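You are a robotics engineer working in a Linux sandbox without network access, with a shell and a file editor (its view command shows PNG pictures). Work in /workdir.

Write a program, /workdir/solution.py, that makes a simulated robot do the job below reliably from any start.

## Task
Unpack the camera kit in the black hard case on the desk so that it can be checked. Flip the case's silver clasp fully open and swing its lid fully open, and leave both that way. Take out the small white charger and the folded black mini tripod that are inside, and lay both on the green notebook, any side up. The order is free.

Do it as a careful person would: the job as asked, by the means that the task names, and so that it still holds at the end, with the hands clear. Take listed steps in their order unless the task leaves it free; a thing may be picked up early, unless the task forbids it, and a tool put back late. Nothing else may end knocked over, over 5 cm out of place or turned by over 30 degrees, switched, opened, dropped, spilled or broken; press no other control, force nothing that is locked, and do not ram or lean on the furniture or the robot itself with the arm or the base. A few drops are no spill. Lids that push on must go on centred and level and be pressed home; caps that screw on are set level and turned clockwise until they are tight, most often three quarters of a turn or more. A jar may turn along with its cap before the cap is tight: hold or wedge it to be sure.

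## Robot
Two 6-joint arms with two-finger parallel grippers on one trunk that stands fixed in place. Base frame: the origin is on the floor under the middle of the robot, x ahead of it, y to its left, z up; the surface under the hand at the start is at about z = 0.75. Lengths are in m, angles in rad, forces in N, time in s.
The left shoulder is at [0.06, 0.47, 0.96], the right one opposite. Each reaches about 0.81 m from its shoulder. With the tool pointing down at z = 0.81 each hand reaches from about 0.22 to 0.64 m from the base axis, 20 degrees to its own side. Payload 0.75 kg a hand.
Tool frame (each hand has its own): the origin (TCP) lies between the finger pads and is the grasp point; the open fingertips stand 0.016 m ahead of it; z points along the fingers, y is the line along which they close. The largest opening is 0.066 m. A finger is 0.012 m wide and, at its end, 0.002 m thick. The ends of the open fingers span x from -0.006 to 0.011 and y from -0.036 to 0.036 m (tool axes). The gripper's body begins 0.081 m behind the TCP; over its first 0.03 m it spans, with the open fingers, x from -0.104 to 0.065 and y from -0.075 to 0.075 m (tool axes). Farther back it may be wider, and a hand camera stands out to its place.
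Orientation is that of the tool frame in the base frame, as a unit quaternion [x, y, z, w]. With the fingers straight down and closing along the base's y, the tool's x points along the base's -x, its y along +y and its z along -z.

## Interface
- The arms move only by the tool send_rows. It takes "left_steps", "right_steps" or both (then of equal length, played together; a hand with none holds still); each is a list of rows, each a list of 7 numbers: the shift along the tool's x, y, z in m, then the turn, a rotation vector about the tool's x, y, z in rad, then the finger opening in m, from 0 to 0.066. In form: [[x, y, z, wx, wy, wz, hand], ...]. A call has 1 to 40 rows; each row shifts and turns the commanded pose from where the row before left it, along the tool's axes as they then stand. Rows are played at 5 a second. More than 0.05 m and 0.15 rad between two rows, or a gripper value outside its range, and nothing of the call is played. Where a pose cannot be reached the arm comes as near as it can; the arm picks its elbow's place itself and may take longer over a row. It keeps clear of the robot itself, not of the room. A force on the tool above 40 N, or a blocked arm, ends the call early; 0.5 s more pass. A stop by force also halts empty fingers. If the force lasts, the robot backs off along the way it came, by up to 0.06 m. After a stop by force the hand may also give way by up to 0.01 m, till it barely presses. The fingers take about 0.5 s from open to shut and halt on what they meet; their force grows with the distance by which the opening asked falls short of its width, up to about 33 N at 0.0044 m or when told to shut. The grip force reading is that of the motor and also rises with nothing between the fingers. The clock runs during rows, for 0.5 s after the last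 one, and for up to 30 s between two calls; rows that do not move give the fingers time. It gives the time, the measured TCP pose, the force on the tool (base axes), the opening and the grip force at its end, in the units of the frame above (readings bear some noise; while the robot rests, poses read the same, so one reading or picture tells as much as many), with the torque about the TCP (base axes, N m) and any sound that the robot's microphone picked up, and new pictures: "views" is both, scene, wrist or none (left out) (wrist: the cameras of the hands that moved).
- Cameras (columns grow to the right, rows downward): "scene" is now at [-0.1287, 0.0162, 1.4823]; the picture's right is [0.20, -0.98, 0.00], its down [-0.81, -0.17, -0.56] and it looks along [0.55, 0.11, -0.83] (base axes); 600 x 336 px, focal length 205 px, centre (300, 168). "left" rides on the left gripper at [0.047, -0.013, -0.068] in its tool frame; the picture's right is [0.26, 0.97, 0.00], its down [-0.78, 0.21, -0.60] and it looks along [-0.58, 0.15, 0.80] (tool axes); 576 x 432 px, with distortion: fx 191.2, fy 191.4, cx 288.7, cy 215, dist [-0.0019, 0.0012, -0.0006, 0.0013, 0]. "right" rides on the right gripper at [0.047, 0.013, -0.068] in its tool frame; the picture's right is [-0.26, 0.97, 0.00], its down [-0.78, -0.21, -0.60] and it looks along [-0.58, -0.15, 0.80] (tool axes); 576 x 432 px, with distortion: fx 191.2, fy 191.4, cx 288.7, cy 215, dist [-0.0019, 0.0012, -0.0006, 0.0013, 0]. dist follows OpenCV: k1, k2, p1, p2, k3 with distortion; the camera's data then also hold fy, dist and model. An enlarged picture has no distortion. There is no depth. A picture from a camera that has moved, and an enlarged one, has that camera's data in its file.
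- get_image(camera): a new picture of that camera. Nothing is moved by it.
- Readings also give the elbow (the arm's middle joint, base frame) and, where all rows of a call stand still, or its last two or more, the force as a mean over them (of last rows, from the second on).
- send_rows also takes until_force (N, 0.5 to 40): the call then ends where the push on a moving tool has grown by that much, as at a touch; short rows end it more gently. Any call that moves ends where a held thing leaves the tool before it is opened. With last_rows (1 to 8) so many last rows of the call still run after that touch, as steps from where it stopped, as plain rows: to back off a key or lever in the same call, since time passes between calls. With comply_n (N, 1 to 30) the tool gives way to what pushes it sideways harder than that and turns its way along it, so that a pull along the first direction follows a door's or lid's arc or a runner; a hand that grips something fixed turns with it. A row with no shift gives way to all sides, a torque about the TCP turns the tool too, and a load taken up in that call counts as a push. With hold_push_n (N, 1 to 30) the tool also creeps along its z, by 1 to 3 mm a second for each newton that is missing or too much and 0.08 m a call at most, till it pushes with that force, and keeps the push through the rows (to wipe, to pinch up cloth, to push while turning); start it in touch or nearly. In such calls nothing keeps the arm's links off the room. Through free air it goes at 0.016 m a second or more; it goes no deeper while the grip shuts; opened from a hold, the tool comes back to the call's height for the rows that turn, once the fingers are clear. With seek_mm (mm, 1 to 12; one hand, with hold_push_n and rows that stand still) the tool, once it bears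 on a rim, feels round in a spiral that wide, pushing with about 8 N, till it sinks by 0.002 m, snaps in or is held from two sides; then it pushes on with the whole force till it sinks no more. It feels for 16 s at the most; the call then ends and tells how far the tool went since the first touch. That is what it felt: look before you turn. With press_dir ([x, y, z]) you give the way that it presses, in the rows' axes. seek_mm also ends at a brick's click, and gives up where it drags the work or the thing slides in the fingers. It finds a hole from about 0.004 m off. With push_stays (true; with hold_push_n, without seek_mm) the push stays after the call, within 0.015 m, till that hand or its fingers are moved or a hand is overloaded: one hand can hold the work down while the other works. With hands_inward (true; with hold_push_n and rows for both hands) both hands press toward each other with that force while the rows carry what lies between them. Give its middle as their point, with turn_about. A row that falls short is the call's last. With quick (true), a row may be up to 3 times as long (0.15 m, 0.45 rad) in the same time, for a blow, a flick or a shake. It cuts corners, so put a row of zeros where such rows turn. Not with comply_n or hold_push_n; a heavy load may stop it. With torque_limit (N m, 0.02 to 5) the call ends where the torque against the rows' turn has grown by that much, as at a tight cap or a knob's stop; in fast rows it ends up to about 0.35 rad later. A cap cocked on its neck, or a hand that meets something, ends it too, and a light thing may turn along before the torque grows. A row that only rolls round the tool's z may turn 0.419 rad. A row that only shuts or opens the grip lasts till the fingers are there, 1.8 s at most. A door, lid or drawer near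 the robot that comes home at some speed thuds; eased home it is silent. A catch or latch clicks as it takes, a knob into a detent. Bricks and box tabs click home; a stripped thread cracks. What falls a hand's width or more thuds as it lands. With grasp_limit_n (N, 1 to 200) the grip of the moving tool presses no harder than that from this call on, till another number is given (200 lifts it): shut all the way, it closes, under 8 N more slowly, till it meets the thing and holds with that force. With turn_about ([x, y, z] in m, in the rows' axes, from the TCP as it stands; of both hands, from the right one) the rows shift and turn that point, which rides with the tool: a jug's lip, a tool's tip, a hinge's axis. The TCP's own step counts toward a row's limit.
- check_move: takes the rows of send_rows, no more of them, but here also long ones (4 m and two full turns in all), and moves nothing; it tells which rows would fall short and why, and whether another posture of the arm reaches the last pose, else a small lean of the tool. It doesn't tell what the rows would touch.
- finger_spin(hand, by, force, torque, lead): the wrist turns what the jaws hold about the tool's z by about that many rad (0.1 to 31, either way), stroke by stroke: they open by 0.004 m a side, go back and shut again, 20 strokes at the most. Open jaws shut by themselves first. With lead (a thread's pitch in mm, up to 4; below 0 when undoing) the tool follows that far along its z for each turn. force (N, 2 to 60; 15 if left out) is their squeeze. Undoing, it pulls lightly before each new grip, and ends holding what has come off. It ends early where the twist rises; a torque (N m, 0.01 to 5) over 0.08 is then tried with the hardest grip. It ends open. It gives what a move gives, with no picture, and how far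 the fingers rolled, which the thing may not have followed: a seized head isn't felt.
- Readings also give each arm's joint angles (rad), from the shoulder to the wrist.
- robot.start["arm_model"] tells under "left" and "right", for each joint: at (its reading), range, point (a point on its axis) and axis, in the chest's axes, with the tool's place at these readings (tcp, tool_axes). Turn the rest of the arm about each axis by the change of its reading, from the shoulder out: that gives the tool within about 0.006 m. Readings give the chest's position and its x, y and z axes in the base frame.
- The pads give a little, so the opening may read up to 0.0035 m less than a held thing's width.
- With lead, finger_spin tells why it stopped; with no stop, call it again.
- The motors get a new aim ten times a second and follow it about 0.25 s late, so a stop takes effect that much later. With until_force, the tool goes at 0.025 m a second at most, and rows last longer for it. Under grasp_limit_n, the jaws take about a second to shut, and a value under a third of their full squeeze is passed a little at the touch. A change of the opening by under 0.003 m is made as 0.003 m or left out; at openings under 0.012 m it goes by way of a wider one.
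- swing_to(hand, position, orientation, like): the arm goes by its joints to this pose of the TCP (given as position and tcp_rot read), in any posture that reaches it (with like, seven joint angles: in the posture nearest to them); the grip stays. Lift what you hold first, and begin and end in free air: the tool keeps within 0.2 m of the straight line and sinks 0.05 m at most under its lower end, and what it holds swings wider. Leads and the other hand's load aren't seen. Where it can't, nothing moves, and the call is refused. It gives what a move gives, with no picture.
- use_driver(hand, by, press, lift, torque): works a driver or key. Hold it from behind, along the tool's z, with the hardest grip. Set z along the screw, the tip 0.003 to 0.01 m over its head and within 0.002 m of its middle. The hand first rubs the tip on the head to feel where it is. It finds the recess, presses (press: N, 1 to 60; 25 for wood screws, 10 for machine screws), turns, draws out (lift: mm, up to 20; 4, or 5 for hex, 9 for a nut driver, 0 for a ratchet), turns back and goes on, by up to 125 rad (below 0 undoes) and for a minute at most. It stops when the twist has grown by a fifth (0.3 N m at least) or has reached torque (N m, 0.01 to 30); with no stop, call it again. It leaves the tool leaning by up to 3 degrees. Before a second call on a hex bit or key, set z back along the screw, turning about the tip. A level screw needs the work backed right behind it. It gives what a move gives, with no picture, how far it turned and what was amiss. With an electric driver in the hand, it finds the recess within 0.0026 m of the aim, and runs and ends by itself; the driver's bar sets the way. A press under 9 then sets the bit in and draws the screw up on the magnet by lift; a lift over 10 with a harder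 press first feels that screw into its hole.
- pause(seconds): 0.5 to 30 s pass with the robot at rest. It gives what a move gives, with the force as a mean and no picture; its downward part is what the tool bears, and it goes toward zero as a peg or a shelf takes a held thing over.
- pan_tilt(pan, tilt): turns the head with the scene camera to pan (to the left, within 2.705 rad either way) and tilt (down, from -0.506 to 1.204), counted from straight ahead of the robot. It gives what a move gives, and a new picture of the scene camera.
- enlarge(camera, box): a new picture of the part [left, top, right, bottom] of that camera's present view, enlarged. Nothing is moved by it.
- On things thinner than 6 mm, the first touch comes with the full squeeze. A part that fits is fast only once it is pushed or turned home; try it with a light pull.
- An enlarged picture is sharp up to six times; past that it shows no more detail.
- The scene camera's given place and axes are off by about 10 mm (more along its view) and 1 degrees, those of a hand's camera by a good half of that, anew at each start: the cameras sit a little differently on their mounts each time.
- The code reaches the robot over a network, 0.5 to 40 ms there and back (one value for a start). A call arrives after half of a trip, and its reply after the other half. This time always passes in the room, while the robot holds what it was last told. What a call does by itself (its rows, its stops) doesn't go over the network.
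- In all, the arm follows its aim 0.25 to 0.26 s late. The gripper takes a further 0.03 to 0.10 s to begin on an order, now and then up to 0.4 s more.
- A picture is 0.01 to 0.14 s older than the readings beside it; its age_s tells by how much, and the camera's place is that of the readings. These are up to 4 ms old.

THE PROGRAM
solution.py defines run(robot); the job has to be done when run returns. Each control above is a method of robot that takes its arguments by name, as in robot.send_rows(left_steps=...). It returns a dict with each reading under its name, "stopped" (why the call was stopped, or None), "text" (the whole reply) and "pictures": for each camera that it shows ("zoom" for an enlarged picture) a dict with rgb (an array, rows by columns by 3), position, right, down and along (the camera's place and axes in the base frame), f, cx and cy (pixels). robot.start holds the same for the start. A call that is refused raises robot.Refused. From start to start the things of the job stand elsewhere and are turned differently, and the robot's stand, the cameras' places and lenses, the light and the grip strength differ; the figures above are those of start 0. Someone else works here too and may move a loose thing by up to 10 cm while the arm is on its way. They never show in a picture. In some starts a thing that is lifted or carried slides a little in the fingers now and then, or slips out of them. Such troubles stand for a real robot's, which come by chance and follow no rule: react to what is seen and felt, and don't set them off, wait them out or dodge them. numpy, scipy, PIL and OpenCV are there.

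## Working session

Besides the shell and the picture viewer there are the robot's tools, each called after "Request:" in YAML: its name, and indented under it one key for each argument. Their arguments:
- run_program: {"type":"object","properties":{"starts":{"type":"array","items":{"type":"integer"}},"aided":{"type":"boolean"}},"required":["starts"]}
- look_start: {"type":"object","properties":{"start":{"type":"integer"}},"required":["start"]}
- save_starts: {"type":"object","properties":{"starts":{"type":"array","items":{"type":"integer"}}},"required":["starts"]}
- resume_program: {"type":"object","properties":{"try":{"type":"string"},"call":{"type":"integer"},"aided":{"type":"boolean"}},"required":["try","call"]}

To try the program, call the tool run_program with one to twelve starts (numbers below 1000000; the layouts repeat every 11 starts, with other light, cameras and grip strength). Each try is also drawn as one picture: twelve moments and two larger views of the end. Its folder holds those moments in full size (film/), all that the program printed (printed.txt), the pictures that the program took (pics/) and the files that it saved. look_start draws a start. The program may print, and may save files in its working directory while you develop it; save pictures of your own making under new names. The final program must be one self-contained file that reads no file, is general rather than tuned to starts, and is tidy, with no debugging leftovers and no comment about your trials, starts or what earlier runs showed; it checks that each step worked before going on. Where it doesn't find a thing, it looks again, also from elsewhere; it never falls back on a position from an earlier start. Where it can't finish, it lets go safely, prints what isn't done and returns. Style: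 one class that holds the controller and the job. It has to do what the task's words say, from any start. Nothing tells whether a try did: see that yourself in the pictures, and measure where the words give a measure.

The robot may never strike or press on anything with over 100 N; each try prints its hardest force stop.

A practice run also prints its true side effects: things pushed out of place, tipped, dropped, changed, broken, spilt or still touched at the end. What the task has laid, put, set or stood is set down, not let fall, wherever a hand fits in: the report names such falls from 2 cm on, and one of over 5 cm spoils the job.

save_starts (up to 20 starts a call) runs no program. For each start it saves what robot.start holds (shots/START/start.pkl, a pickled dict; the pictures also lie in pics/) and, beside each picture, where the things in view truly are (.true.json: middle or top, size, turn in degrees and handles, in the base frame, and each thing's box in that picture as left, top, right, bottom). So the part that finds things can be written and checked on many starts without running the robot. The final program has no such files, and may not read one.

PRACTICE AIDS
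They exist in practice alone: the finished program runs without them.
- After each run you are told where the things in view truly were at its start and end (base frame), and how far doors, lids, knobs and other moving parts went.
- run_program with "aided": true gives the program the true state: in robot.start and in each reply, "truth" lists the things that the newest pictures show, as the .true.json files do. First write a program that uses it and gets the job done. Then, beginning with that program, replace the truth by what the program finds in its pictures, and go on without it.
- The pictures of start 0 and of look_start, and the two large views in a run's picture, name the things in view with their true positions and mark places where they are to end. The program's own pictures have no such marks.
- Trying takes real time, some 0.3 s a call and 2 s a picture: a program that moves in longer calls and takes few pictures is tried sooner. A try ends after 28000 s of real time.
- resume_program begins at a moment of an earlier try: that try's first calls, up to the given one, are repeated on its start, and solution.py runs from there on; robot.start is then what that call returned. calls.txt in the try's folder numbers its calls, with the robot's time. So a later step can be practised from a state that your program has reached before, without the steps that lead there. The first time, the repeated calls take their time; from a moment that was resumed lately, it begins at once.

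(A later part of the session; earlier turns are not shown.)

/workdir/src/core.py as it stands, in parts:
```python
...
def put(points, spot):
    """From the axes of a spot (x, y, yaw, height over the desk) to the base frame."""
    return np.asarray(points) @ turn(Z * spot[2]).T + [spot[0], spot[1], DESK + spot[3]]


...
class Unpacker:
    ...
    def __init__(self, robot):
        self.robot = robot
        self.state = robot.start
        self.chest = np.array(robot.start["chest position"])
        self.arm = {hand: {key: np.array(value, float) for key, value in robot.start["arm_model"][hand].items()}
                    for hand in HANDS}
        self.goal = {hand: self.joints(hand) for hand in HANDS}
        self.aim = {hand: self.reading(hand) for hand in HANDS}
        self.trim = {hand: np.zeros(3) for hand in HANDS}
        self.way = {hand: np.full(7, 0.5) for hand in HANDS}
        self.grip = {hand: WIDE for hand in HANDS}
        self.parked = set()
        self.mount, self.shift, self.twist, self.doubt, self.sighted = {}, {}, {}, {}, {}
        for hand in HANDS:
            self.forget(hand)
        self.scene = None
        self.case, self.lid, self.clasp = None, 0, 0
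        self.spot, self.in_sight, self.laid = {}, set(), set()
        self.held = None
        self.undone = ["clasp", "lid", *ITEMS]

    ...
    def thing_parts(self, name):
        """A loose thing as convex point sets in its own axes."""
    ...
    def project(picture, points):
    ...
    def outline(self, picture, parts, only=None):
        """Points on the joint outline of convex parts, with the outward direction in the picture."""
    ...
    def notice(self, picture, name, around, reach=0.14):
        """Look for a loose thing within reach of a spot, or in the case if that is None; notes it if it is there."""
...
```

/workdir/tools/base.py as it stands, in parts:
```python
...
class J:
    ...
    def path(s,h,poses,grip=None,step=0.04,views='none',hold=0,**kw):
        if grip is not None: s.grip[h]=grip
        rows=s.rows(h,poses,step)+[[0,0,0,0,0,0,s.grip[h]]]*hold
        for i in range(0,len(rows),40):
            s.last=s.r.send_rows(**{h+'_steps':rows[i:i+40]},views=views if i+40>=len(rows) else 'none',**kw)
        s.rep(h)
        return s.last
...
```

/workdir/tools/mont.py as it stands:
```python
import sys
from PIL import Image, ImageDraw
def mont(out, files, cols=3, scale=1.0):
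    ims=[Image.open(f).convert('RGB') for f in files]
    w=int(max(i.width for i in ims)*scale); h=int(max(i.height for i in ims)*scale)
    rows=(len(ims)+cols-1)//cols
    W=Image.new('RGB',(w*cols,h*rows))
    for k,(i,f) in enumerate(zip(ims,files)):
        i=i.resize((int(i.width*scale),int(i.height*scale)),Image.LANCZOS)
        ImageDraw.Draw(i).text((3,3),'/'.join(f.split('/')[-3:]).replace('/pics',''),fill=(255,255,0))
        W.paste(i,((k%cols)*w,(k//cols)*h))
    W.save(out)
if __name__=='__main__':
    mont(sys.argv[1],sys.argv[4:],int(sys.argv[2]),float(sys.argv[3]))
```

Request:
run_program:
  starts: [1,2,3,4,5,6,7,8,9,10]
  aided: true

```text
start 1: the program ran to its end; ended at 500 s after 367 calls; force stops 0; side effects: none; picture: runs/017_start1/film.png
truly, at the start (base frame, m): hard case clasp middle [0.36, 0.047, 0.826], turned to 0.0 degrees (shut 0.0, open 100.0); hard case lid middle [0.36, 0.149, 0.849], turned to -0.0 degrees (shut 0.0, open 115.0); notebook middle [0.326, -0.221, 0.756], turned 159.0 degrees; hard case middle [0.36, 0.146, 0.789], turned 0.0 degrees
truly, at the end (base frame, m): hard case clasp middle [0.363, 0.039, 0.808], turned to 100.0 degrees (shut 0.0, open 100.0); hard case lid middle [0.377, 0.306, 0.909], turned to 115.0 degrees (shut 0.0, open 115.0); plug charger middle [0.36, -0.18, 0.775], turned -31.0 degrees; notebook middle [0.326, -0.221, 0.756], turned 159.0 degrees; folded mini tripod middle [0.337, -0.275, 0.775], turned -59.0 degrees; front tripod leg middle [0.299, -0.231, 0.783], turned to -0.0 degrees (shut 0.0, open 55.0); rear tripod leg middle [0.311, -0.224, 0.778], turned to -0.0 degrees (shut 0.0, open 55.0); lower tripod leg middle [0.301, -0.23, 0.769],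 turned to -0.0 degrees (shut 0.0, open 55.0); hard case middle [0.369, 0.147, 0.789], turned -3.0 degrees
truly, parts that move: hard case clasp turns from 0 (shut) to 100 (open) degrees: 0 at the start, 0 to 100 on the way, 100 at the end; hard case lid turns from 0 (shut) to 115 (open) degrees: -0 at the start, -0 to 115 on the way, 115 at the end; cable drawer slides from 0 (shut) to 312 (open) mm: 0 at the start, 0 to 0 on the way, 0 at the end; pencil drawer slides from 0 (shut) to 312 (open) mm: 0 at the start, 0 to 0 on the way, 0 at the end; front tripod leg turns from 0 (shut) to 55 (open) degrees: -0 at the start, -0 to -0 on the way, -0 at the end; rear tripod leg turns from 0 (shut) to 55 (open) degrees: -0 at the start, -0 to -0 on the way, -0 at the end; lower tripod leg turns from 0 (shut) to 55 (open) degrees: -0 at the start, -0 to 0.2 on the way, -0 at the end
charger: the left hand was stopped: stopped in row 6 (left hand): the held thing left the tool; the commanded pose is now the measured one
tripod: the left hand does not see the tripod
tripod: the left hand does not see the tripod
tripod: the left hand was stopped: stopped in row 7 (left hand): the held thing left the tool; the commanded pose is now the measured one
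done

start 2: the program ran to its end; ended at 402 s after 294 calls; force stops 0; side effects: none; picture: runs/017_start2/film.png
truly, at the start (base frame, m): hard case clasp middle [0.36, -0.003, 0.826], turned to 0.0 degrees (shut 0.0, open 100.0); hard case lid middle [0.36, 0.099, 0.849], turned to -0.0 degrees (shut 0.0, open 115.0); notebook middle [0.397, -0.291, 0.756], turned -7.0 degrees; hard case middle [0.36, 0.096, 0.789], turned 0.0 degrees
truly, at the end (base frame, m): hard case clasp middle [0.365, -0.011, 0.808], turned to 100.0 degrees (shut 0.0, open 100.0); hard case lid middle [0.38, 0.256, 0.909], turned to 115.0 degrees (shut 0.0, open 115.0); plug charger middle [0.396, -0.257, 0.775], turned -90.0 degrees; notebook middle [0.397, -0.291, 0.756], turned -7.0 degrees; folded mini tripod middle [0.427, -0.333, 0.775], turned 18.0 degrees; front tripod leg middle [0.376, -0.36, 0.783], turned to -0.0 degrees (shut 0.0, open 55.0); rear tripod leg middle [0.372, -0.348, 0.778], turned to -0.0 degrees (shut 0.0, open 55.0); lower tripod leg middle [0.375, -0.358, 0.769], turned to -0.0 degrees (shut 0.0, open 55.0)
truly, parts that move: hard case clasp turns from 0 (shut) to 100 (open) degrees: 0 at the start, 0 to 100 on the way, 100 at the end; hard case lid turns from 0 (shut) to 115 (open) degrees: -0 at the start, -0 to 115 on the way, 115 at the end; cable drawer slides from 0 (shut) to 312 (open) mm: 0 at the start, 0 to 0 on the way, 0 at the end; pencil drawer slides from 0 (shut) to 312 (open) mm: 0 at the start, 0 to 0 on the way, 0 at the end; front tripod leg turns from 0 (shut) to 55 (open) degrees: -0 at the start, -0 to -0 on the way, -0 at the end; rear tripod leg turns from 0 (shut) to 55 (open) degrees: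 -0 at the start, -0 to -0 on the way, -0 at the end; lower tripod leg turns from 0 (shut) to 55 (open) degrees: -0 at the start, -0 to 0.2 on the way, -0 at the end; top desk drawer slides from 0 (shut) to 343 (open) mm: 0 at the start, 0 to 0 on the way, 0 at the end
tripod: the left hand does not see the tripod
tripod: the left hand does not see the tripod
done

start 3: the program ran to its end; ended at 465 s after 345 calls; force stops 0; side effects: none; picture: runs/017_start3/film.png
truly, at the start (base frame, m): hard case clasp middle [0.36, 0.047, 0.826], turned to 0.0 degrees (shut 0.0, open 100.0); hard case lid middle [0.36, 0.149, 0.849], turned to -0.0 degrees (shut 0.0, open 115.0); notebook middle [0.364, -0.16, 0.756], turned -124.0 degrees; hard case middle [0.36, 0.146, 0.789], turned 0.0 degrees
truly, at the end (base frame, m): hard case clasp middle [0.365, 0.042, 0.808], turned to 100.0 degrees (shut 0.0, open 100.0); hard case lid middle [0.383, 0.309, 0.909], turned to 115.0 degrees (shut 0.0, open 115.0); plug charger middle [0.322, -0.138, 0.775], turned -117.0 degrees; notebook middle [0.364, -0.16, 0.756], turned -124.0 degrees; folded mini tripod middle [0.378, -0.207, 0.782], turned -119.0 degrees; hard case middle [0.372, 0.15, 0.789], turned -4.0 degrees; rear tripod leg middle [0.403, -0.156, 0.783], turned to -0.0 degrees (shut 0.0, open 55.0); lower tripod leg middle [0.409, -0.16, 0.771], turned to 0.0 degrees (shut 0.0, open 55.0); front tripod leg middle [0.396, -0.153, 0.771], turned to 0.0 degrees (shut 0.0, open 55.0)
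truly, parts that move: hard case clasp turns from 0 (shut) to 100 (open) degrees: 0 at the start, 0 to 100 on the way, 100 at the end; hard case lid turns from 0 (shut) to 115 (open) degrees: -0 at the start, -0 to 115 on the way, 115 at the end; cable drawer slides from 0 (shut) to 312 (open) mm: 0 at the start, 0 to 0 on the way, 0 at the end; pencil drawer slides from 0 (shut) to 312 (open) mm: 0 at the start, 0 to 0 on the way, 0 at the end; front tripod leg turns from 0 (shut) to 55 (open) degrees: -0 at the start, -0 to 0.1 on the way, 0 at the end; rear tripod leg turns from 0 (shut) to 55 (open) degrees: -0 at the start, -0 to -0 on the way, -0 at the end; lower tripod leg turns from 0 (shut) to 55 (open) degrees: -0 at the start, -0 to -0 on the way, 0 at the end
tripod: the left hand does not see the tripod
tripod: the left hand does not see the tripod
tripod: the fingers missed the tripod
done

start 4: the program ran to its end; ended at 477 s after 352 calls; force stops 0; side effects: none; picture: runs/017_start4/film.png
truly, at the start (base frame, m): hard case clasp middle [0.36, 0.047, 0.826], turned to 0.0 degrees (shut 0.0, open 100.0); hard case lid middle [0.36, 0.149, 0.849], turned to -0.0 degrees (shut 0.0, open 115.0); notebook middle [0.36, -0.249, 0.756], turned -139.0 degrees; hard case middle [0.36, 0.146, 0.789], turned 0.0 degrees
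truly, at the end (base frame, m): hard case clasp middle [0.365, 0.043, 0.808], turned to 100.0 degrees (shut 0.0, open 100.0); hard case lid middle [0.387, 0.309, 0.909], turned to 115.0 degrees (shut 0.0, open 115.0); plug charger middle [0.316, -0.233, 0.775], turned -135.0 degrees; notebook middle [0.36, -0.249, 0.756], turned -139.0 degrees; folded mini tripod middle [0.376, -0.323, 0.775], turned -133.0 degrees; front tripod leg middle [0.407, -0.275, 0.783], turned to -0.0 degrees (shut 0.0, open 55.0); rear tripod leg middle [0.417, -0.284, 0.778], turned to -0.0 degrees (shut 0.0, open 55.0); hard case middle [0.374, 0.151, 0.789], turned -5.0 degrees
truly, parts that move: hard case clasp turns from 0 (shut) to 100 (open) degrees: 0 at the start, 0 to 100 on the way, 100 at the end; hard case lid turns from 0 (shut) to 115 (open) degrees: -0 at the start, -0 to 115 on the way, 115 at the end; cable drawer slides from 0 (shut) to 312 (open) mm: 0 at the start, 0 to 0 on the way, 0 at the end; pencil drawer slides from 0 (shut) to 312 (open) mm: 0 at the start, 0 to 0 on the way, 0 at the end; front tripod leg turns from 0 (shut) to 55 (open) degrees: -0 at the start, -0 to 0.1 on the way, -0 at the end; rear tripod leg turns from 0 (shut) to 55 (open) degrees: -0 at the start, -0 to -0 on the way, -0 at the end; lower tripod leg turns from 0 (shut) to 55 (open) degrees: -0 at the start, -0 to 0.1 on the way, -0 at the end; kettle switch turns from 0 (shut) to 14 (open) degrees: 0 at the start, 0 to 0 on the way, 0 at the end
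tripod: the left hand does not see the tripod
tripod: the left hand does not see the tripod
tripod: the left hand does not see the tripod
tripod: the left hand does not see the tripod
done

start 5: the program ran to its end; ended at 388 s after 270 calls; force stops 0; side effects: none; picture: runs/017_start5/film.png
truly, at the start (base frame, m): hard case clasp middle [0.41, 0.047, 0.826], turned to 0.0 degrees (shut 0.0, open 100.0); hard case lid middle [0.41, 0.149, 0.849], turned to -0.0 degrees (shut 0.0, open 115.0); notebook middle [0.345, -0.189, 0.756], turned -21.0 degrees; hard case middle [0.41, 0.146, 0.789], turned 0.0 degrees
truly, at the end (base frame, m): hard case clasp middle [0.4, 0.04, 0.808], turned to 100.0 degrees (shut 0.0, open 100.0); hard case lid middle [0.43, 0.305, 0.909], turned to 115.0 degrees (shut 0.0, open 115.0); plug charger middle [0.35, -0.149, 0.775], turned -106.0 degrees; notebook middle [0.345, -0.189, 0.756], turned -21.0 degrees; folded mini tripod middle [0.316, -0.235, 0.775], turned -164.0 degrees; rear tripod leg middle [0.372, -0.223, 0.778], turned to -0.0 degrees (shut 0.0, open 55.0); front tripod leg middle [0.368, -0.21, 0.783], turned to -0.0 degrees (shut 0.0, open 55.0); lower tripod leg middle [0.369, -0.212, 0.769], turned to -0.0 degrees (shut 0.0, open 55.0); hard case middle [0.412, 0.147, 0.789], turned -7.0 degrees
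truly, parts that move: hard case clasp turns from 0 (shut) to 100 (open) degrees: 0 at the start, 0 to 100 on the way, 100 at the end; hard case lid turns from 0 (shut) to 115 (open) degrees: -0 at the start, -0 to 115 on the way, 115 at the end; cable drawer slides from 0 (shut) to 312 (open) mm: 0 at the start, 0 to 0 on the way, 0 at the end; pencil drawer slides from 0 (shut) to 312 (open) mm: 0 at the start, 0 to 0 on the way, 0 at the end; front tripod leg turns from 0 (shut) to 55 (open) degrees: -0 at the start, -0 to -0 on the way, -0 at the end; rear tripod leg turns from 0 (shut) to 55 (open) degrees: -0 at the start, -0 to -0 on the way, -0 at the end; lower tripod leg turns from 0 (shut) to 55 (open) degrees: -0 at the start, -0 to 0.1 on the way, -0 at the end; top desk drawer slides from 0 (shut) to 343 (open) mm: 0 at the start, 0 to 0 on the way, 0 at the end
tripod: the left hand does not see the tripod
done

start 6: the program ran to its end; ended at 381 s after 274 calls; force stops 0; side effects: none; picture: runs/017_start6/film.png
truly, at the start (base frame, m): hard case clasp middle [0.36, 0.047, 0.826], turned to 0.0 degrees (shut 0.0, open 100.0); hard case lid middle [0.36, 0.149, 0.849], turned to -0.0 degrees (shut 0.0, open 115.0); notebook middle [0.305, -0.18, 0.756], turned -169.0 degrees; hard case middle [0.36, 0.146, 0.789], turned 0.0 degrees
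truly, at the end (base frame, m): hard case clasp middle [0.364, 0.041, 0.808], turned to 100.0 degrees (shut 0.0, open 100.0); hard case lid middle [0.377, 0.307, 0.909], turned to 115.0 degrees (shut 0.0, open 115.0); plug charger middle [0.284, -0.146, 0.775], turned -76.0 degrees; notebook middle [0.305, -0.179, 0.756], turned -170.0 degrees; folded mini tripod middle [0.329, -0.188, 0.78], turned 44.0 degrees; rear tripod leg middle [0.288, -0.228, 0.783], turned to -0.0 degrees (shut 0.0, open 55.0); front tripod leg middle [0.296, -0.236, 0.775], turned to 0.0 degrees (shut 0.0, open 55.0); lower tripod leg middle [0.288, -0.227, 0.769], turned to -0.0 degrees (shut 0.0, open 55.0); hard case middle [0.369, 0.149, 0.789], turned -3.0 degrees
truly, parts that move: hard case clasp turns from 0 (shut) to 100 (open) degrees: 0 at the start, 0 to 100 on the way, 100 at the end; hard case lid turns from 0 (shut) to 115 (open) degrees: -0 at the start, -0 to 115 on the way, 115 at the end; cable drawer slides from 0 (shut) to 312 (open) mm: 0 at the start, 0 to 0 on the way, 0 at the end; pencil drawer slides from 0 (shut) to 312 (open) mm: 0 at the start, 0 to 0 on the way, 0 at the end; front tripod leg turns from 0 (shut) to 55 (open) degrees: -0 at the start, -0 to 0.1 on the way, 0 at the end; rear tripod leg turns from 0 (shut) to 55 (open) degrees: -0 at the start, -0 to -0 on the way, -0 at the end; lower tripod leg turns from 0 (shut) to 55 (open) degrees: -0 at the start, -0 to -0 on the way, -0 at the end
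tripod: the left hand does not see the tripod
done

start 7: the program ran to its end; ended at 527 s after 401 calls; force stops 0; side effects: none; picture: runs/017_start7/film.png
truly, at the start (base frame, m): hard case clasp middle [0.36, -0.003, 0.826], turned to 0.0 degrees (shut 0.0, open 100.0); hard case lid middle [0.36, 0.099, 0.849], turned to -0.0 degrees (shut 0.0, open 115.0); notebook middle [0.318, -0.336, 0.756], turned -144.0 degrees; hard case middle [0.36, 0.096, 0.789], turned 0.0 degrees
truly, at the end (base frame, m): hard case clasp middle [0.365, -0.008, 0.808], turned to 100.0 degrees (shut 0.0, open 100.0); hard case lid middle [0.374, 0.259, 0.909], turned to 115.0 degrees (shut 0.0, open 115.0); plug charger middle [0.274, -0.31, 0.775], turned -135.0 degrees; notebook middle [0.318, -0.336, 0.756], turned -144.0 degrees; folded mini tripod middle [0.326, -0.409, 0.775], turned -142.0 degrees; front tripod leg middle [0.365, -0.366, 0.783], turned to -0.0 degrees (shut 0.0, open 55.0); rear tripod leg middle [0.373, -0.376, 0.778], turned to -0.0 degrees (shut 0.0, open 55.0); lower tripod leg middle [0.366, -0.368, 0.769], turned to -0.0 degrees (shut 0.0, open 55.0)
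truly, parts that move: hard case clasp turns from 0 (shut) to 100 (open) degrees: 0 at the start, 0 to 100 on the way, 100 at the end; hard case lid turns from 0 (shut) to 115 (open) degrees: -0 at the start, -0 to 115 on the way, 115 at the end; cable drawer slides from 0 (shut) to 312 (open) mm: 0 at the start, 0 to 0 on the way, 0 at the end; pencil drawer slides from 0 (shut) to 312 (open) mm: 0 at the start, 0 to 0 on the way, 0 at the end; front tripod leg turns from 0 (shut) to 55 (open) degrees: -0 at the start, -0 to -0 on the way, -0 at the end; rear tripod leg turns from 0 (shut) to 55 (open) degrees: -0 at the start, -0 to -0 on the way, -0 at the end; lower tripod leg turns from 0 (shut) to 55 (open) degrees: -0 at the start, -0 to 0.1 on the way, -0 at the end; top desk drawer slides from 0 (shut) to 343 (open) mm: 0 at the start, 0 to 0 on the way, 0 at the end
tripod: the left hand does not see the tripod
tripod: the left hand does not see the tripod
tripod: the left hand does not see the tripod
tripod: the left hand does not see the tripod
tripod: the left hand does not see the tripod
tripod: the left hand does not see the tripod
done

start 8: the program ran to its end; ended at 354 s after 250 calls; force stops 0; side effects: none; picture: runs/017_start8/film.png
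truly, at the start (base frame, m): hard case clasp middle [0.36, -0.003, 0.826], turned to 0.0 degrees (shut 0.0, open 100.0); hard case lid middle [0.36, 0.099, 0.849], turned to -0.0 degrees (shut 0.0, open 115.0); notebook middle [0.344, -0.303, 0.756], turned 131.0 degrees; hard case middle [0.36, 0.096, 0.789], turned 0.0 degrees
truly, at the end (base frame, m): hard case clasp middle [0.364, -0.008, 0.808], turned to 100.0 degrees (shut 0.0, open 100.0); hard case lid middle [0.36, 0.259, 0.909], turned to 115.0 degrees (shut 0.0, open 115.0); plug charger middle [0.356, -0.263, 0.775], turned -135.0 degrees; notebook middle [0.343, -0.303, 0.756], turned 131.0 degrees; folded mini tripod middle [0.316, -0.366, 0.775], turned -46.0 degrees; front tripod leg middle [0.269, -0.332, 0.783], turned to -0.0 degrees (shut 0.0, open 55.0); rear tripod leg middle [0.278, -0.323, 0.778], turned to -0.0 degrees (shut 0.0, open 55.0); lower tripod leg middle [0.27, -0.33, 0.769], turned to -0.0 degrees (shut 0.0, open 55.0)
truly, parts that move: hard case clasp turns from 0 (shut) to 100 (open) degrees: 0 at the start, 0 to 100 on the way, 100 at the end; hard case lid turns from 0 (shut) to 115 (open) degrees: -0 at the start, -0 to 115 on the way, 115 at the end; cable drawer slides from 0 (shut) to 312 (open) mm: 0 at the start, 0 to 0 on the way, 0 at the end; pencil drawer slides from 0 (shut) to 312 (open) mm: 0 at the start, 0 to 0 on the way, 0 at the end; front tripod leg turns from 0 (shut) to 55 (open) degrees: -0 at the start, -0 to 0.1 on the way, -0 at the end; rear tripod leg turns from 0 (shut) to 55 (open) degrees: -0 at the start, -0 to -0 on the way, -0 at the end; lower tripod leg turns from 0 (shut) to 55 (open) degrees: -0 at the start, -0 to 0.1 on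 the way, -0 at the end; top desk drawer slides from 0 (shut) to 343 (open) mm: 0 at the start, 0 to 0 on the way, 0 at the end
tripod: a pose is out of the left arm's reach
done

start 9: the program ran to its end; ended at 561 s after 421 calls; force stops 0; side effects: none; picture: runs/017_start9/film.png
truly, at the start (base frame, m): hard case clasp middle [0.36, -0.003, 0.826], turned to 0.0 degrees (shut 0.0, open 100.0); hard case lid middle [0.36, 0.099, 0.849], turned to -0.0 degrees (shut 0.0, open 115.0); notebook middle [0.3, -0.221, 0.756], turned -21.0 degrees; hard case middle [0.36, 0.096, 0.789], turned 0.0 degrees
truly, at the end (base frame, m): hard case clasp middle [0.364, -0.012, 0.808], turned to 100.0 degrees (shut 0.0, open 100.0); hard case lid middle [0.363, 0.255, 0.909], turned to 115.0 degrees (shut 0.0, open 115.0); plug charger middle [0.347, -0.194, 0.775], turned -44.0 degrees; notebook middle [0.3, -0.221, 0.756], turned -21.0 degrees; folded mini tripod middle [0.309, -0.277, 0.775], turned -60.0 degrees; front tripod leg middle [0.271, -0.232, 0.783], turned to -0.0 degrees (shut 0.0, open 55.0); rear tripod leg middle [0.282, -0.226, 0.778], turned to -0.0 degrees (shut 0.0, open 55.0); lower tripod leg middle [0.273, -0.231, 0.769], turned to -0.0 degrees (shut 0.0, open 55.0)
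truly, parts that move: hard case clasp turns from 0 (shut) to 100 (open) degrees: 0 at the start, 0 to 100 on the way, 100 at the end; hard case lid turns from 0 (shut) to 115 (open) degrees: -0 at the start, -0 to 115 on the way, 115 at the end; cable drawer slides from 0 (shut) to 312 (open) mm: 0 at the start, 0 to 0 on the way, 0 at the end; pencil drawer slides from 0 (shut) to 312 (open) mm: 0 at the start, 0 to 0 on the way, 0 at the end; front tripod leg turns from 0 (shut) to 55 (open) degrees: -0 at the start, -0 to 0.1 on the way, -0 at the end; rear tripod leg turns from 0 (shut) to 55 (open) degrees: -0 at the start, -0 to -0 on the way, -0 at the end; lower tripod leg turns from 0 (shut) to 55 (open) degrees: -0 at the start, -0 to 0.1 on the way, -0 at the end; top desk drawer slides from 0 (shut) to 343 (open) mm: 0 at the start, 0 to 0 on the way, 0 at the end
tripod: the left hand does not see the tripod
tripod: the left hand does not see the tripod
tripod: the left hand does not see the tripod
tripod: the left hand does not see the tripod
tripod: the left hand does not see the tripod
done

start 10: the program ran to its end; ended at 458 s after 354 calls; force stops 0; side effects: none; picture: runs/017_start10/film.png
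truly, at the start (base frame, m): hard case clasp middle [0.36, 0.047, 0.826], turned to 0.0 degrees (shut 0.0, open 100.0); hard case lid middle [0.36, 0.149, 0.849], turned to -0.0 degrees (shut 0.0, open 115.0); notebook middle [0.295, -0.085, 0.756], turned -170.0 degrees; hard case middle [0.36, 0.146, 0.789], turned 0.0 degrees
truly, at the end (base frame, m): hard case clasp middle [0.369, 0.042, 0.808], turned to 100.0 degrees (shut 0.0, open 100.0); hard case lid middle [0.365, 0.309, 0.909], turned to 115.0 degrees (shut 0.0, open 115.0); plug charger middle [0.28, -0.051, 0.775], turned -69.0 degrees; notebook middle [0.295, -0.085, 0.756], turned -170.0 degrees; folded mini tripod middle [0.36, 0.114, 0.766], turned -107.0 degrees; front tripod leg middle [0.368, 0.171, 0.774], turned to -0.0 degrees (shut 0.0, open 55.0); hard case middle [0.367, 0.151, 0.789], turned 1.0 degrees; rear tripod leg middle [0.38, 0.167, 0.769], turned to -0.0 degrees (shut 0.0, open 55.0); lower tripod leg middle [0.37, 0.171, 0.76], turned to -0.0 degrees (shut 0.0, open 55.0)
truly, parts that move: hard case clasp turns from 0 (shut) to 100 (open) degrees: 0 at the start, 0 to 100 on the way, 100 at the end; hard case lid turns from 0 (shut) to 115 (open) degrees: -0 at the start, -0 to 115 on the way, 115 at the end; cable drawer slides from 0 (shut) to 312 (open) mm: 0 at the start, 0 to 0 on the way, 0 at the end; pencil drawer slides from 0 (shut) to 312 (open) mm: 0 at the start, 0 to 0 on the way, 0 at the end; front tripod leg turns from 0 (shut) to 55 (open) degrees: -0 at the start, -0 to 0.1 on the way, -0 at the end; rear tripod leg turns from 0 (shut) to 55 (open) degrees: -0 at the start, -0 to -0 on the way, -0 at the end; lower tripod leg turns from 0 (shut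) to 55 (open) degrees: -0 at the start, -0 to -0 on the way, -0 at the end
tripod: there is no room for the tripod
tripod: the left hand does not see the tripod
tripod: there is no room for the tripod
tripod: the left hand does not see the tripod
tripod: the left hand does not see the tripod
tripod: the left hand does not see the tripod
tripod: the left hand does not see the tripod
tripod: there is no room for the tripod
not done: tripod
```

```bash
cd /workdir; for s in 1 2 3 4 5 6 7 8 9 10; do echo == $s; grep -n "tripod inside\|TROUBLE\|Error" runs/017_start$s/log.txt | grep -v TROUBLE | cut -c1-140 | tr '\n' '|' | sed 's/|/\n/g' | awk '{$1="";print}' | sed 's/notice//; s/tripod inside//' | head -40; done 2>&1 | head -190
```

```text
== 1
 v028  pick  [381.2 137.9 85.9 4. ] m0.67 0.62 0.33
 v031  pick  [379.7 139.3 84.6 4. ] m0.66 0.52
 raise RuntimeError(f"the {hand} hand was stopped: {self.state['stopped']}")
 the left hand was stopped: stopped in row 6 (left hand): the held thing left the tool; the commanded pose is now the measu
 v041  pick  [381. 136.5 85.4 4. ] m0.69 0.67 0.25
 v044  pick  [379.4 139.2 84.3 4. ] m0.68 0.50 0.09
 v054  pick  False m0.41
 v057  pick  False m0.32
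 v065  hunt  [381.4 142. 86.9 4. ] m0.69 0.59
 v067  pick  [380. 136.5 85. 4. ] m0.76 0.69
 v069  pick  [380.1 136.8 84.9 4. ] m0.70 0.58 0.30
 v072  pick  False m0.60 0.34
 raise RuntimeError(f"the {hand} hand does not see the {name}")
 the left hand does not see the tripod
 v078  hunt  [347.9 151.6 84.2 4. ] m0.63 0.51
 v080  pick  False m0.65 0.38 0.27
 raise RuntimeError(f"the {hand} hand does not see the {name}")
 the left hand does not see the tripod
 v086  hunt  [348. 151.1 83.9 4. ] m0.63 0.51
 v088  pick  [353.5 153.5 83.8 4. ] m0.65 0.40 0.20
 v090  pick  [353.6 153.9 84.5 4. ] m0.63 0.41
 raise RuntimeError(f"the {hand} hand was stopped: {self.state['stopped']}")
 the left hand was stopped: stopped in row 7 (left hand): the held thing left the tool; the commanded pose is now the measu
 v098  hunt  [352.4 153.4 82.6 4. ] m0.71 0.53 0.33
 v100  pick  [363.5 157.8 83.8 4. ] m0.80 0.46 0.13
 v102  pick  [362.8 157.3 84.5 4. ] m0.73 0.39 0.24
== 2
 v028  pick  [385.1 59.5 86. 4. ] m0.70 0.68 0.21
 v031  pick  [384.3 61.7 83.1 4. ] m0.58 0.74 0.28
 v040  pick  False m0.43
 v043  pick  False m0.27
 v052  hunt  [384.9 61.5 85.6 4. ] m0.72 0.64
 v054  pick  [384.1 58.4 84.9 4. ] m0.78 0.69
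 v056  pick  [384.3 57. 85.1 4. ] m0.76 0.64
 v059  pick  False m0.63 0.39
 raise RuntimeError(f"the {hand} hand does not see the {name}")
 the left hand does not see the tripod
 v065  hunt  [353.2 76.7 84.2 4. ] m0.56 0.49 0.31
 v067  pick  [361.8 83.8 88.6 4. ] m0.77 0.33 0.15
 v069  pick  False m0.71 0.33 0.20
 raise RuntimeError(f"the {hand} hand does not see the {name}")
 the left hand does not see the tripod
 v075  hunt  [353.5 76.6 84.1 4. ] m0.60 0.52
 v077  pick  [364.6 82.9 85.1 4. ] m0.77 0.44
 v079  pick  [364.7 80.1 83.8 4. ] m0.69 0.37 0.25
== 3
 v028  pick  [391.8 117.8 82.6 4. ] m0.65 0.79 0.21 0.40
 v031  pick  [391.5 123.3 83.4 4. ] m0.60 0.58 0.33
 v041  pick  False m0.29
 v044  pick  False m0.18
 v053  hunt  [393.1 123.3 85.5 4. ] m0.70 0.61
 v055  pick  [391.5 119.8 83.3 4. ] m0.78 0.82
 v057  pick  [391.7 119.8 83.6 4. ] m0.77 0.70
 v060  pick  [366.9 133.7 77.9 4. ] m0.69 0.43 0.26
 v062  pick  False m0.65 0.38 0.40
 raise RuntimeError(f"the {hand} hand does not see the {name}")
 the left hand does not see the tripod
 v068  hunt  [364.7 136.7 85.9 4. ] m0.60 0.43
 v070  pick  [371.6 142.7 89.3 4. ] m0.79 0.38
 v072  pick  False m0.73 0.30 0.18
 raise RuntimeError(f"the {hand} hand does not see the {name}")
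 the left hand does not see the tripod
 v078  hunt  False m0.60 0.39
 v081  hunt  False m0.73 0.34
 v084  hunt  [371. 142.7 82. 4. ] m0.76 0.38
 v086  pick  [373.5 139. 83.9 4. ] m0.74 0.41 0.20
 v088  pick  [375.7 140.2 84.2 4. ] m0.68 0.38
 raise RuntimeError(f"the fingers missed the {name}")
 the fingers missed the tripod
 v095  hunt  [391.8 127.1 78.4 4. ] m0.75 0.75
 v097  pick  [391.5 125.7 78.6 4. ] m0.78 0.80
 v099  pick  [391. 125.4 79. 4. ] m0.78 0.74
 v102  pick  [361.9 137.8 76.6 4. ] m0.76 0.59
 v104  pick  [362.1 138.8 75.8 4. ] m0.65 0.50
== 4
 v028  pick  [429.7 130.6 84.9 4. ] m0.69 0.65 0.36
 v031  pick  [427.6 130.4 83.1 4. ] m0.60 0.63 0.44
 v040  pick  False m0.47 0.51
 v043  pick  False m0.08
 v052  hunt  [428. 127.1 82.3 4. ] m0.73 0.72 0.35
 v054  pick  [428.5 128.6 84. 4. ] m0.80 0.76
 v056  pick  [429. 129. 83.2 4. ] m0.77 0.67
 v059  pick  False m0.68 0.35 0.43
 raise RuntimeError(f"the {hand} hand does not see the {name}")
 the left hand does not see the tripod
 v065  hunt  False m0.70 0.26
 v068  hunt  [400.5 152.2 84.3 4. ] m0.70 0.37
 v070  pick  [408.3 155.1 89.9 4. ] m0.79 0.37
 v072  pick  False m0.73 0.29 0.34
 raise RuntimeError(f"the {hand} hand does not see the {name}")
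 the left hand does not see the tripod
 v078  hunt  False m0.70 0.35
 v081  hunt  [400.4 148.8 83.7 4. ] m0.72 0.42
 v083  pick  [409.1 153.6 88.8 4. ] m0.78 0.34
 v085  pick  False m0.70 0.29 0.28
 raise RuntimeError(f"the {hand} hand does not see the {name}")
 the left hand does not see the tripod
 v091  hunt  [410.4 152.7 84. 4. ] m0.71 0.39
 v093  pick  False m0.65 0.34
 raise RuntimeError(f"the {hand} hand does not see the {name}")
 the left hand does not see the tripod
 v099  hunt  False m0.70 0.35
 v102  hunt  [400.3 146.7 84.1 4. ] m0.71 0.51
 v104  pick  [411.8 153.5 86. 4. ] m0.80 0.42
 v106  pick  [410.8 149.7 84.8 4. ] m0.78 0.40 0.28
== 5
 v028  pick  [438.7 114.6 80.3 4. ] m0.69 0.68 0.29
 v031  pick  [437.9 115.4 81.3 4. ] m0.67 0.60 0.36
 v040  pick  [423.1 105.7 84.1 4. ] m0.60 0.53 0.37
 v043  pick  False m0.00
 v053  hunt  [437.6 113.4 80.1 4. ] m0.74 0.73
 v055  pick  [437.2 113.9 79.9 4. ] m0.76 0.81
 v057  pick  [436.4 111.1 79.7 4. ] m0.78 0.58 0.26
 v060  pick  False m0.66 0.32
 raise RuntimeError(f"the {hand} hand does not see the {name}")
 the left hand does not see the tripod
 v066  hunt  [412.1 140.6 79.5 4. ] m0.62 0.55
 v068  pick  [418.6 147. 81.9 4. ] m0.81 0.35 0.38
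 v070  pick  [422.3 169.6 71.3 4. ] m0.77 0.33 0.22
== 6
 v028  pick  [404.1 146.9 85.8 4. ] m0.70 0.61 0.31
 v031  pick  [402.8 148.2 83.7 4. ] m0.57 0.74
 v040  pick  False m0.00
 v043  pick  False m0.00
 v052  hunt  [403.6 146.1 86. 4. ] m0.70 0.65
 v054  pick  [402.7 143.8 85.7 4. ] m0.74 0.75
 v056  pick  [403. 144.8 85.2 4. ] m0.71 0.67
 v059  pick  False m0.67 0.37 0.40
 raise RuntimeError(f"the {hand} hand does not see the {name}")
 the left hand does not see the tripod
 v065  hunt  False m0.69 0.30 0.33
 v068  hunt  [377.3 162.4 84.1 4. ] m0.73 0.37
 v070  pick  [387.9 162. 84.9 4. ] m0.78 0.43 0.25
 v072  pick  [388. 159.4 84.5 4. ] m0.74 0.49 0.27
== 7
 v028  pick  [388.7 86.3 86.9 4. ] m0.72 0.66
 v031  pick  [387.3 81.7 84.2 4. ] m0.58 0.79
 v040  pick  False m0.00
 v043  pick  False m0.00
 v052  hunt  [388.3 85.4 86.4 4. ] m0.74 0.67
 v054  pick  [387.7 84.1 86.4 4. ] m0.75 0.69
 v056  pick  [387.8 86.3 86.2 4. ] m0.71 0.51
 v059  pick  False m0.64 0.34
 raise RuntimeError(f"the {hand} hand does not see the {name}")
 the left hand does not see the tripod
 v065  hunt  False m0.60 0.25
 v068  hunt  False m0.69 0.28
 v071  hunt  [365.3 104.1 87. 4. ] m0.71 0.37
 v073  pick  False m0.75 0.27 0.21
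 raise RuntimeError(f"the {hand} hand does not see the {name}")
 the left hand does not see the tripod
 v079  hunt  False m0.60 0.23 0.32
 v082  hunt  [354.7 98.9 84.9 4. ] m0.68 0.41
 v084  pick  False m0.64 0.32
 raise RuntimeError(f"the {hand} hand does not see the {name}")
 the left hand does not see the tripod
 v090  hunt  False m0.58 0.22 0.26
 v093  hunt  [355.1 99.1 84.8 4. ] m0.66 0.42
 v095  pick  False m0.64 0.34
 raise RuntimeError(f"the {hand} hand does not see the {name}")
 the left hand does not see the tripod
 v101  hunt  False m0.59 0.26 0.28
 v104  hunt  [355.1 97.1 85.3 4. ] m0.68 0.49
 v106  pick  False m0.63 0.34
 raise RuntimeError(f"the {hand} hand does not see the {name}")
 the left hand does not see the tripod
 v112  hunt  False m0.59 0.21
 v115  hunt  False m0.66 0.37
 v118  hunt  [365.6 104.5 86.8 4. ] m0.72 0.40
 v120  pick  [363.6 103.8 89.9 4. ] m0.77 0.33 0.24
 v122  pick  False m0.77 0.35 0.26
 raise RuntimeError(f"the {hand} hand does not see the {name}")
 the left hand does not see the tripod
 v128  hunt  False m0.60 0.29 0.29
 v131  hunt  False m0.67 0.34
== 8
 v028  pick  [394.2 96.1 89.3 4. ] m0.73 0.70
 v031  pick  [393.4 96.8 90.2 4. ] m0.69 0.58
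 v040  pick  False m0.00
 v043  pick  False m0.00
 v051  hunt  [394.1 97.2 89.9 4. ] m0.76 0.64
 v053  pick  [393.6 94.3 89.4 4. ] m0.82 0.73
 v055  pick  [393.9 96.5 89.1 4. ] m0.76 0.57 0.45
 v058  pick  [368.2 113.8 89.1 4. ] m0.70 0.41
 v060  pick  [368.5 110.8 89.2 4. ] m0.70 0.54
 raise RuntimeError(f"a pose is out of the {hand} arm's reach")
 a pose is out of the left arm's reach
== 9
 v038  pick  [398.2 78.5 89.2 4. ] m0.69 0.76
```

```bash
cd /workdir; python tools/mont.py viz/m.png 3 1.0 runs/017_start7/v054.jpg runs/017_start7/v059.jpg runs/017_start7/v065.jpg runs/017_start7/v073.jpg runs/017_start4/v070.jpg runs/017_start4/v072.jpg
```

```text
(no output)
```

View /workdir/viz/m.png

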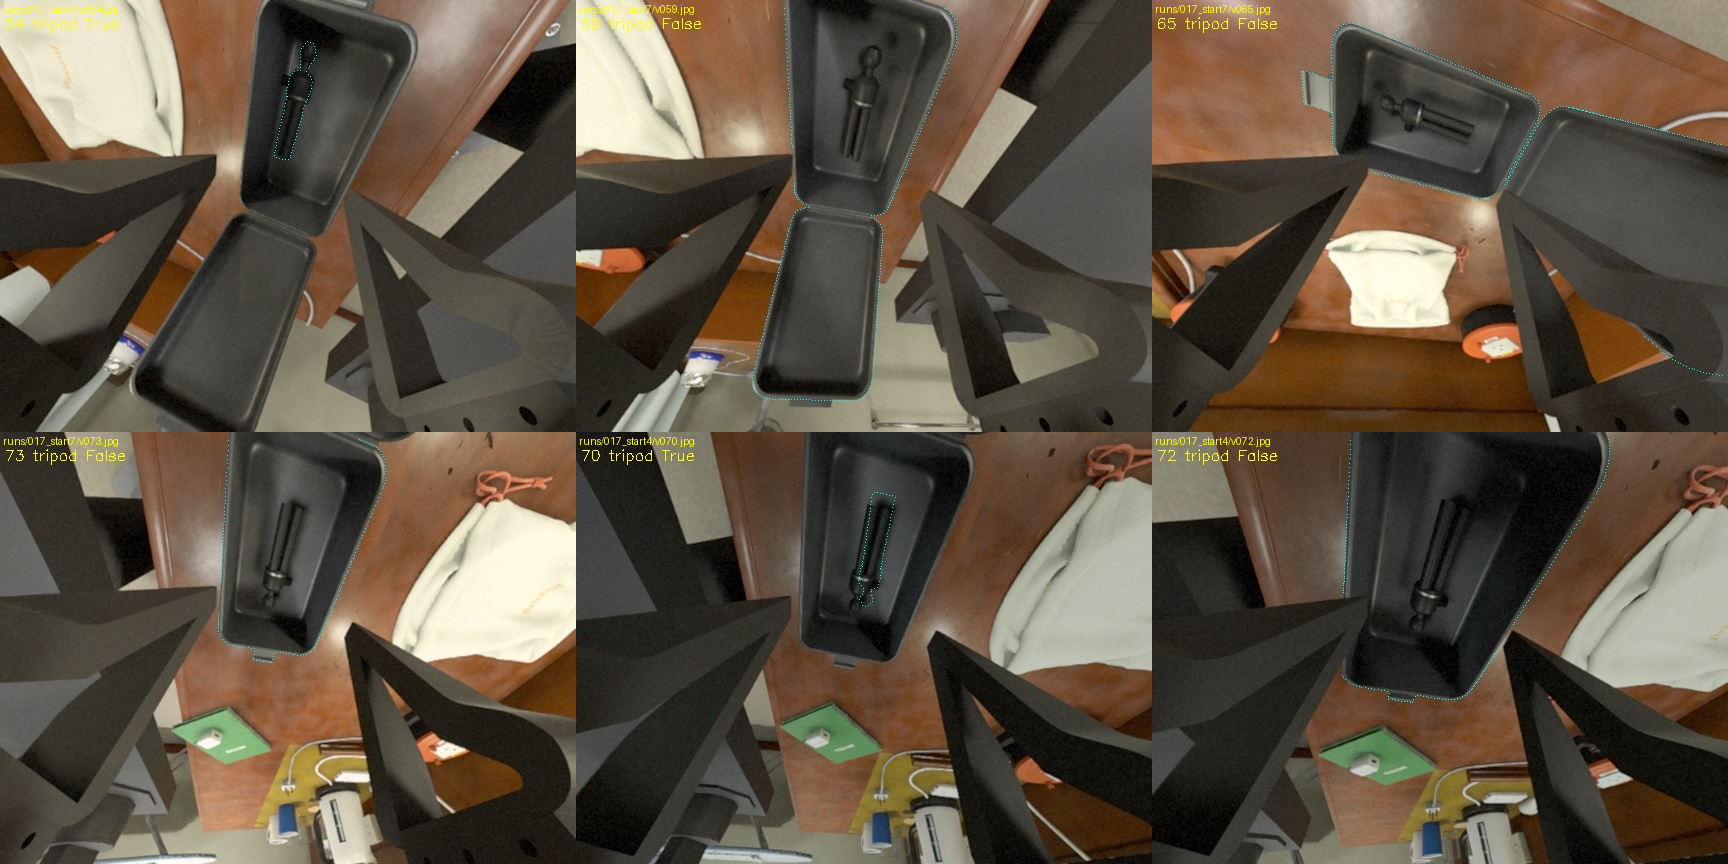

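```bash
cd /workdir; cat > tools/off.py <<'EOF'
import sys, pickle, numpy as np, cv2
sys.path.insert(0,'/workdir/src')
import importlib, core
from core import *
class Rb: start=pickle.load(open('/workdir/shots/1/start.pkl','rb'))
def unit(cls=None):
    return (cls or Unpacker)(Rb)
def load(run):
    return {r[1]:r for r in pickle.load(open(f'/workdir/runs/{run}/data.pkl','rb'))}
def setup(u,r):
    _,n,pic,name,around,reach,case,lid,clasp,spot=r[:10]
    u.case,u.lid,u.clasp,u.spot=case.copy(),lid,clasp,dict(spot)
    return pic,name,around,reach
def crop(u,pic,point,half=70,scale=4,parts=None,gamma=0.6,text=''):
    im=(255*(pic['rgb']/255)**gamma).astype(np.uint8)
    c=u.project(pic,point)
    M=np.array([[scale,0,scale*(half-c[0])],[0,scale,scale*(half-c[1])]],np.float32)
    out=cv2.warpAffine(im,M,(2*half*scale,2*half*scale),flags=cv2.INTER_CUBIC)
    if parts is not None:
        pts,_=u.outline(pic,parts)
        for p in u.project(pic,pts):
            q=M@[p[0],p[1],1]
            cv2.circle(out,(int(q[0]),int(q[1])),1,(0,255,255),-1)
    cv2.putText(out,text,(4,16),0,0.5,(255,255,0))
    return out
def sheet(ims,cols,path='/workdir/viz/m.png'):
    while len(ims)%cols: ims.append(np.zeros_like(ims[0]))
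    cv2.imwrite(path,np.vstack([np.hstack(ims[i:i+cols]) for i in range(0,len(ims),cols)])[...,::-1])
EOF
cat > /tmp/t1.py <<'EOF'
import sys; sys.path.insert(0,'/workdir/tools')
from off import *
u=unit(); ims=[]
for run,ns in (('017_start7',(56,59,65,73)),('017_start4',(56,59,70,72))):
    d=load(run)
    for n in ns:
        pic,name,around,reach=setup(u,d[n])
        ok=u.notice(pic,name,around,reach)
        s=u.spot['tripod']
        ims.append(crop(u,pic,put([0,0,0.012],s),half=75,scale=3,parts=[put(p,s) for p in u.thing_parts(name)] if ok else None,text=f'{run} {n} {ok}'))
sheet(ims,4)
EOF
python /tmp/t1.py
```

```text
(no output)
```

View /workdir/viz/m.png

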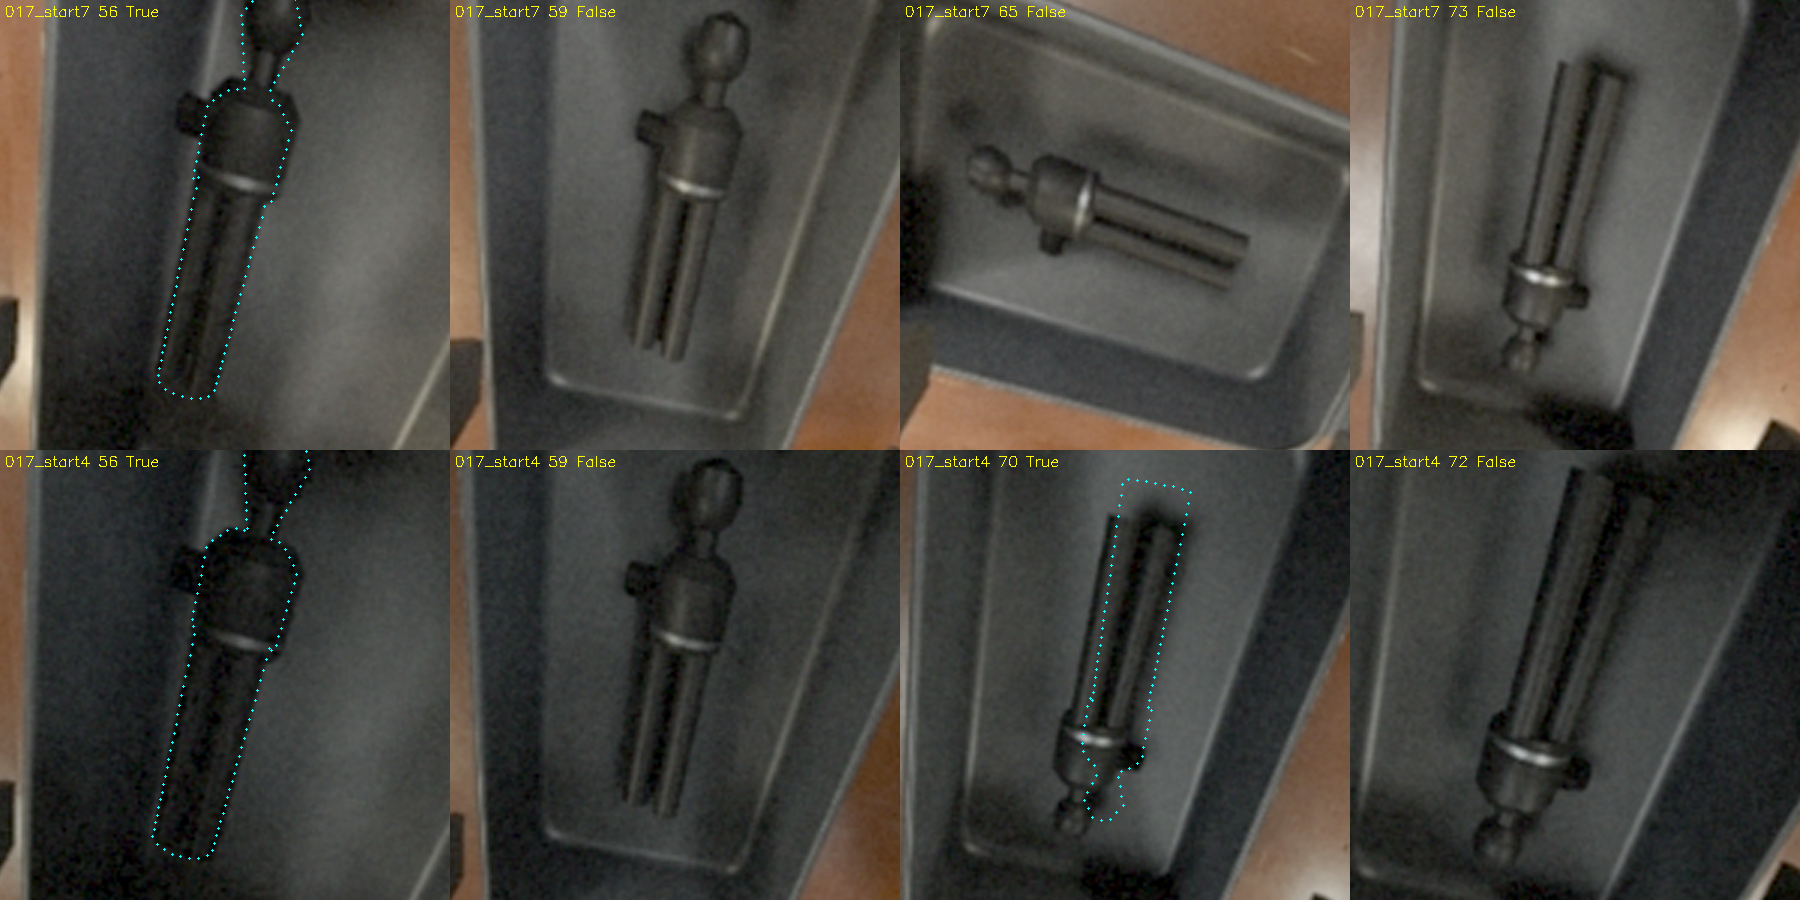

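```bash
cd /workdir; cat > /tmp/t2.py <<'EOF'
import sys; sys.path.insert(0,'/workdir/tools')
from off import *
u=unit(); ims=[]
for run,ns in (('017_start7',(56,59,65,73)),('017_start4',(70,72))):
    d=load(run)
    for n in ns:
        pic,name,around,reach=setup(u,d[n])
        s=u.spot['tripod']; p=put([0,0,0.012],s)
        depth=(p-pic['position'])@pic['along']
        k=int(0.012*pic['f']/depth)|1
        light=cv2.GaussianBlur(pic['rgb'].astype(np.float32),(0,0),0.8).mean(2)
        op=cv2.morphologyEx(light,cv2.MORPH_OPEN,cv2.getStructuringElement(cv2.MORPH_ELLIPSE,(k,k)))
        ims.append(crop(u,{**pic,'rgb':np.dstack([light*2.5]*3).clip(0,255)},p,half=75,scale=2,gamma=1,text=f'{n}'))
        ims.append(crop(u,{**pic,'rgb':np.dstack([op*2.5]*3).clip(0,255)},p,half=75,scale=2,gamma=1,text=f'{n} k{k}'))
sheet(ims,6)
EOF
python /tmp/t2.py; python - <<'EOF'
import json,glob
for f in sorted(glob.glob('/workdir/runs/017_start7/pics/*.true.json'))[:1]: print(f)
print(glob.glob('/workdir/runs/017_start7/pics/*')[:8])
EOF
```

```text
['/workdir/runs/017_start7/pics/272_zoom.png', '/workdir/runs/017_start7/pics/298_zoom.json', '/workdir/runs/017_start7/pics/404_zoom.png', '/workdir/runs/017_start7/pics/252_zoom.png', '/workdir/runs/017_start7/pics/196_zoom.json', '/workdir/runs/017_start7/pics/050_zoom.json', '/workdir/runs/017_start7/pics/277_zoom.json', '/workdir/runs/017_start7/pics/316_zoom.json']
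```

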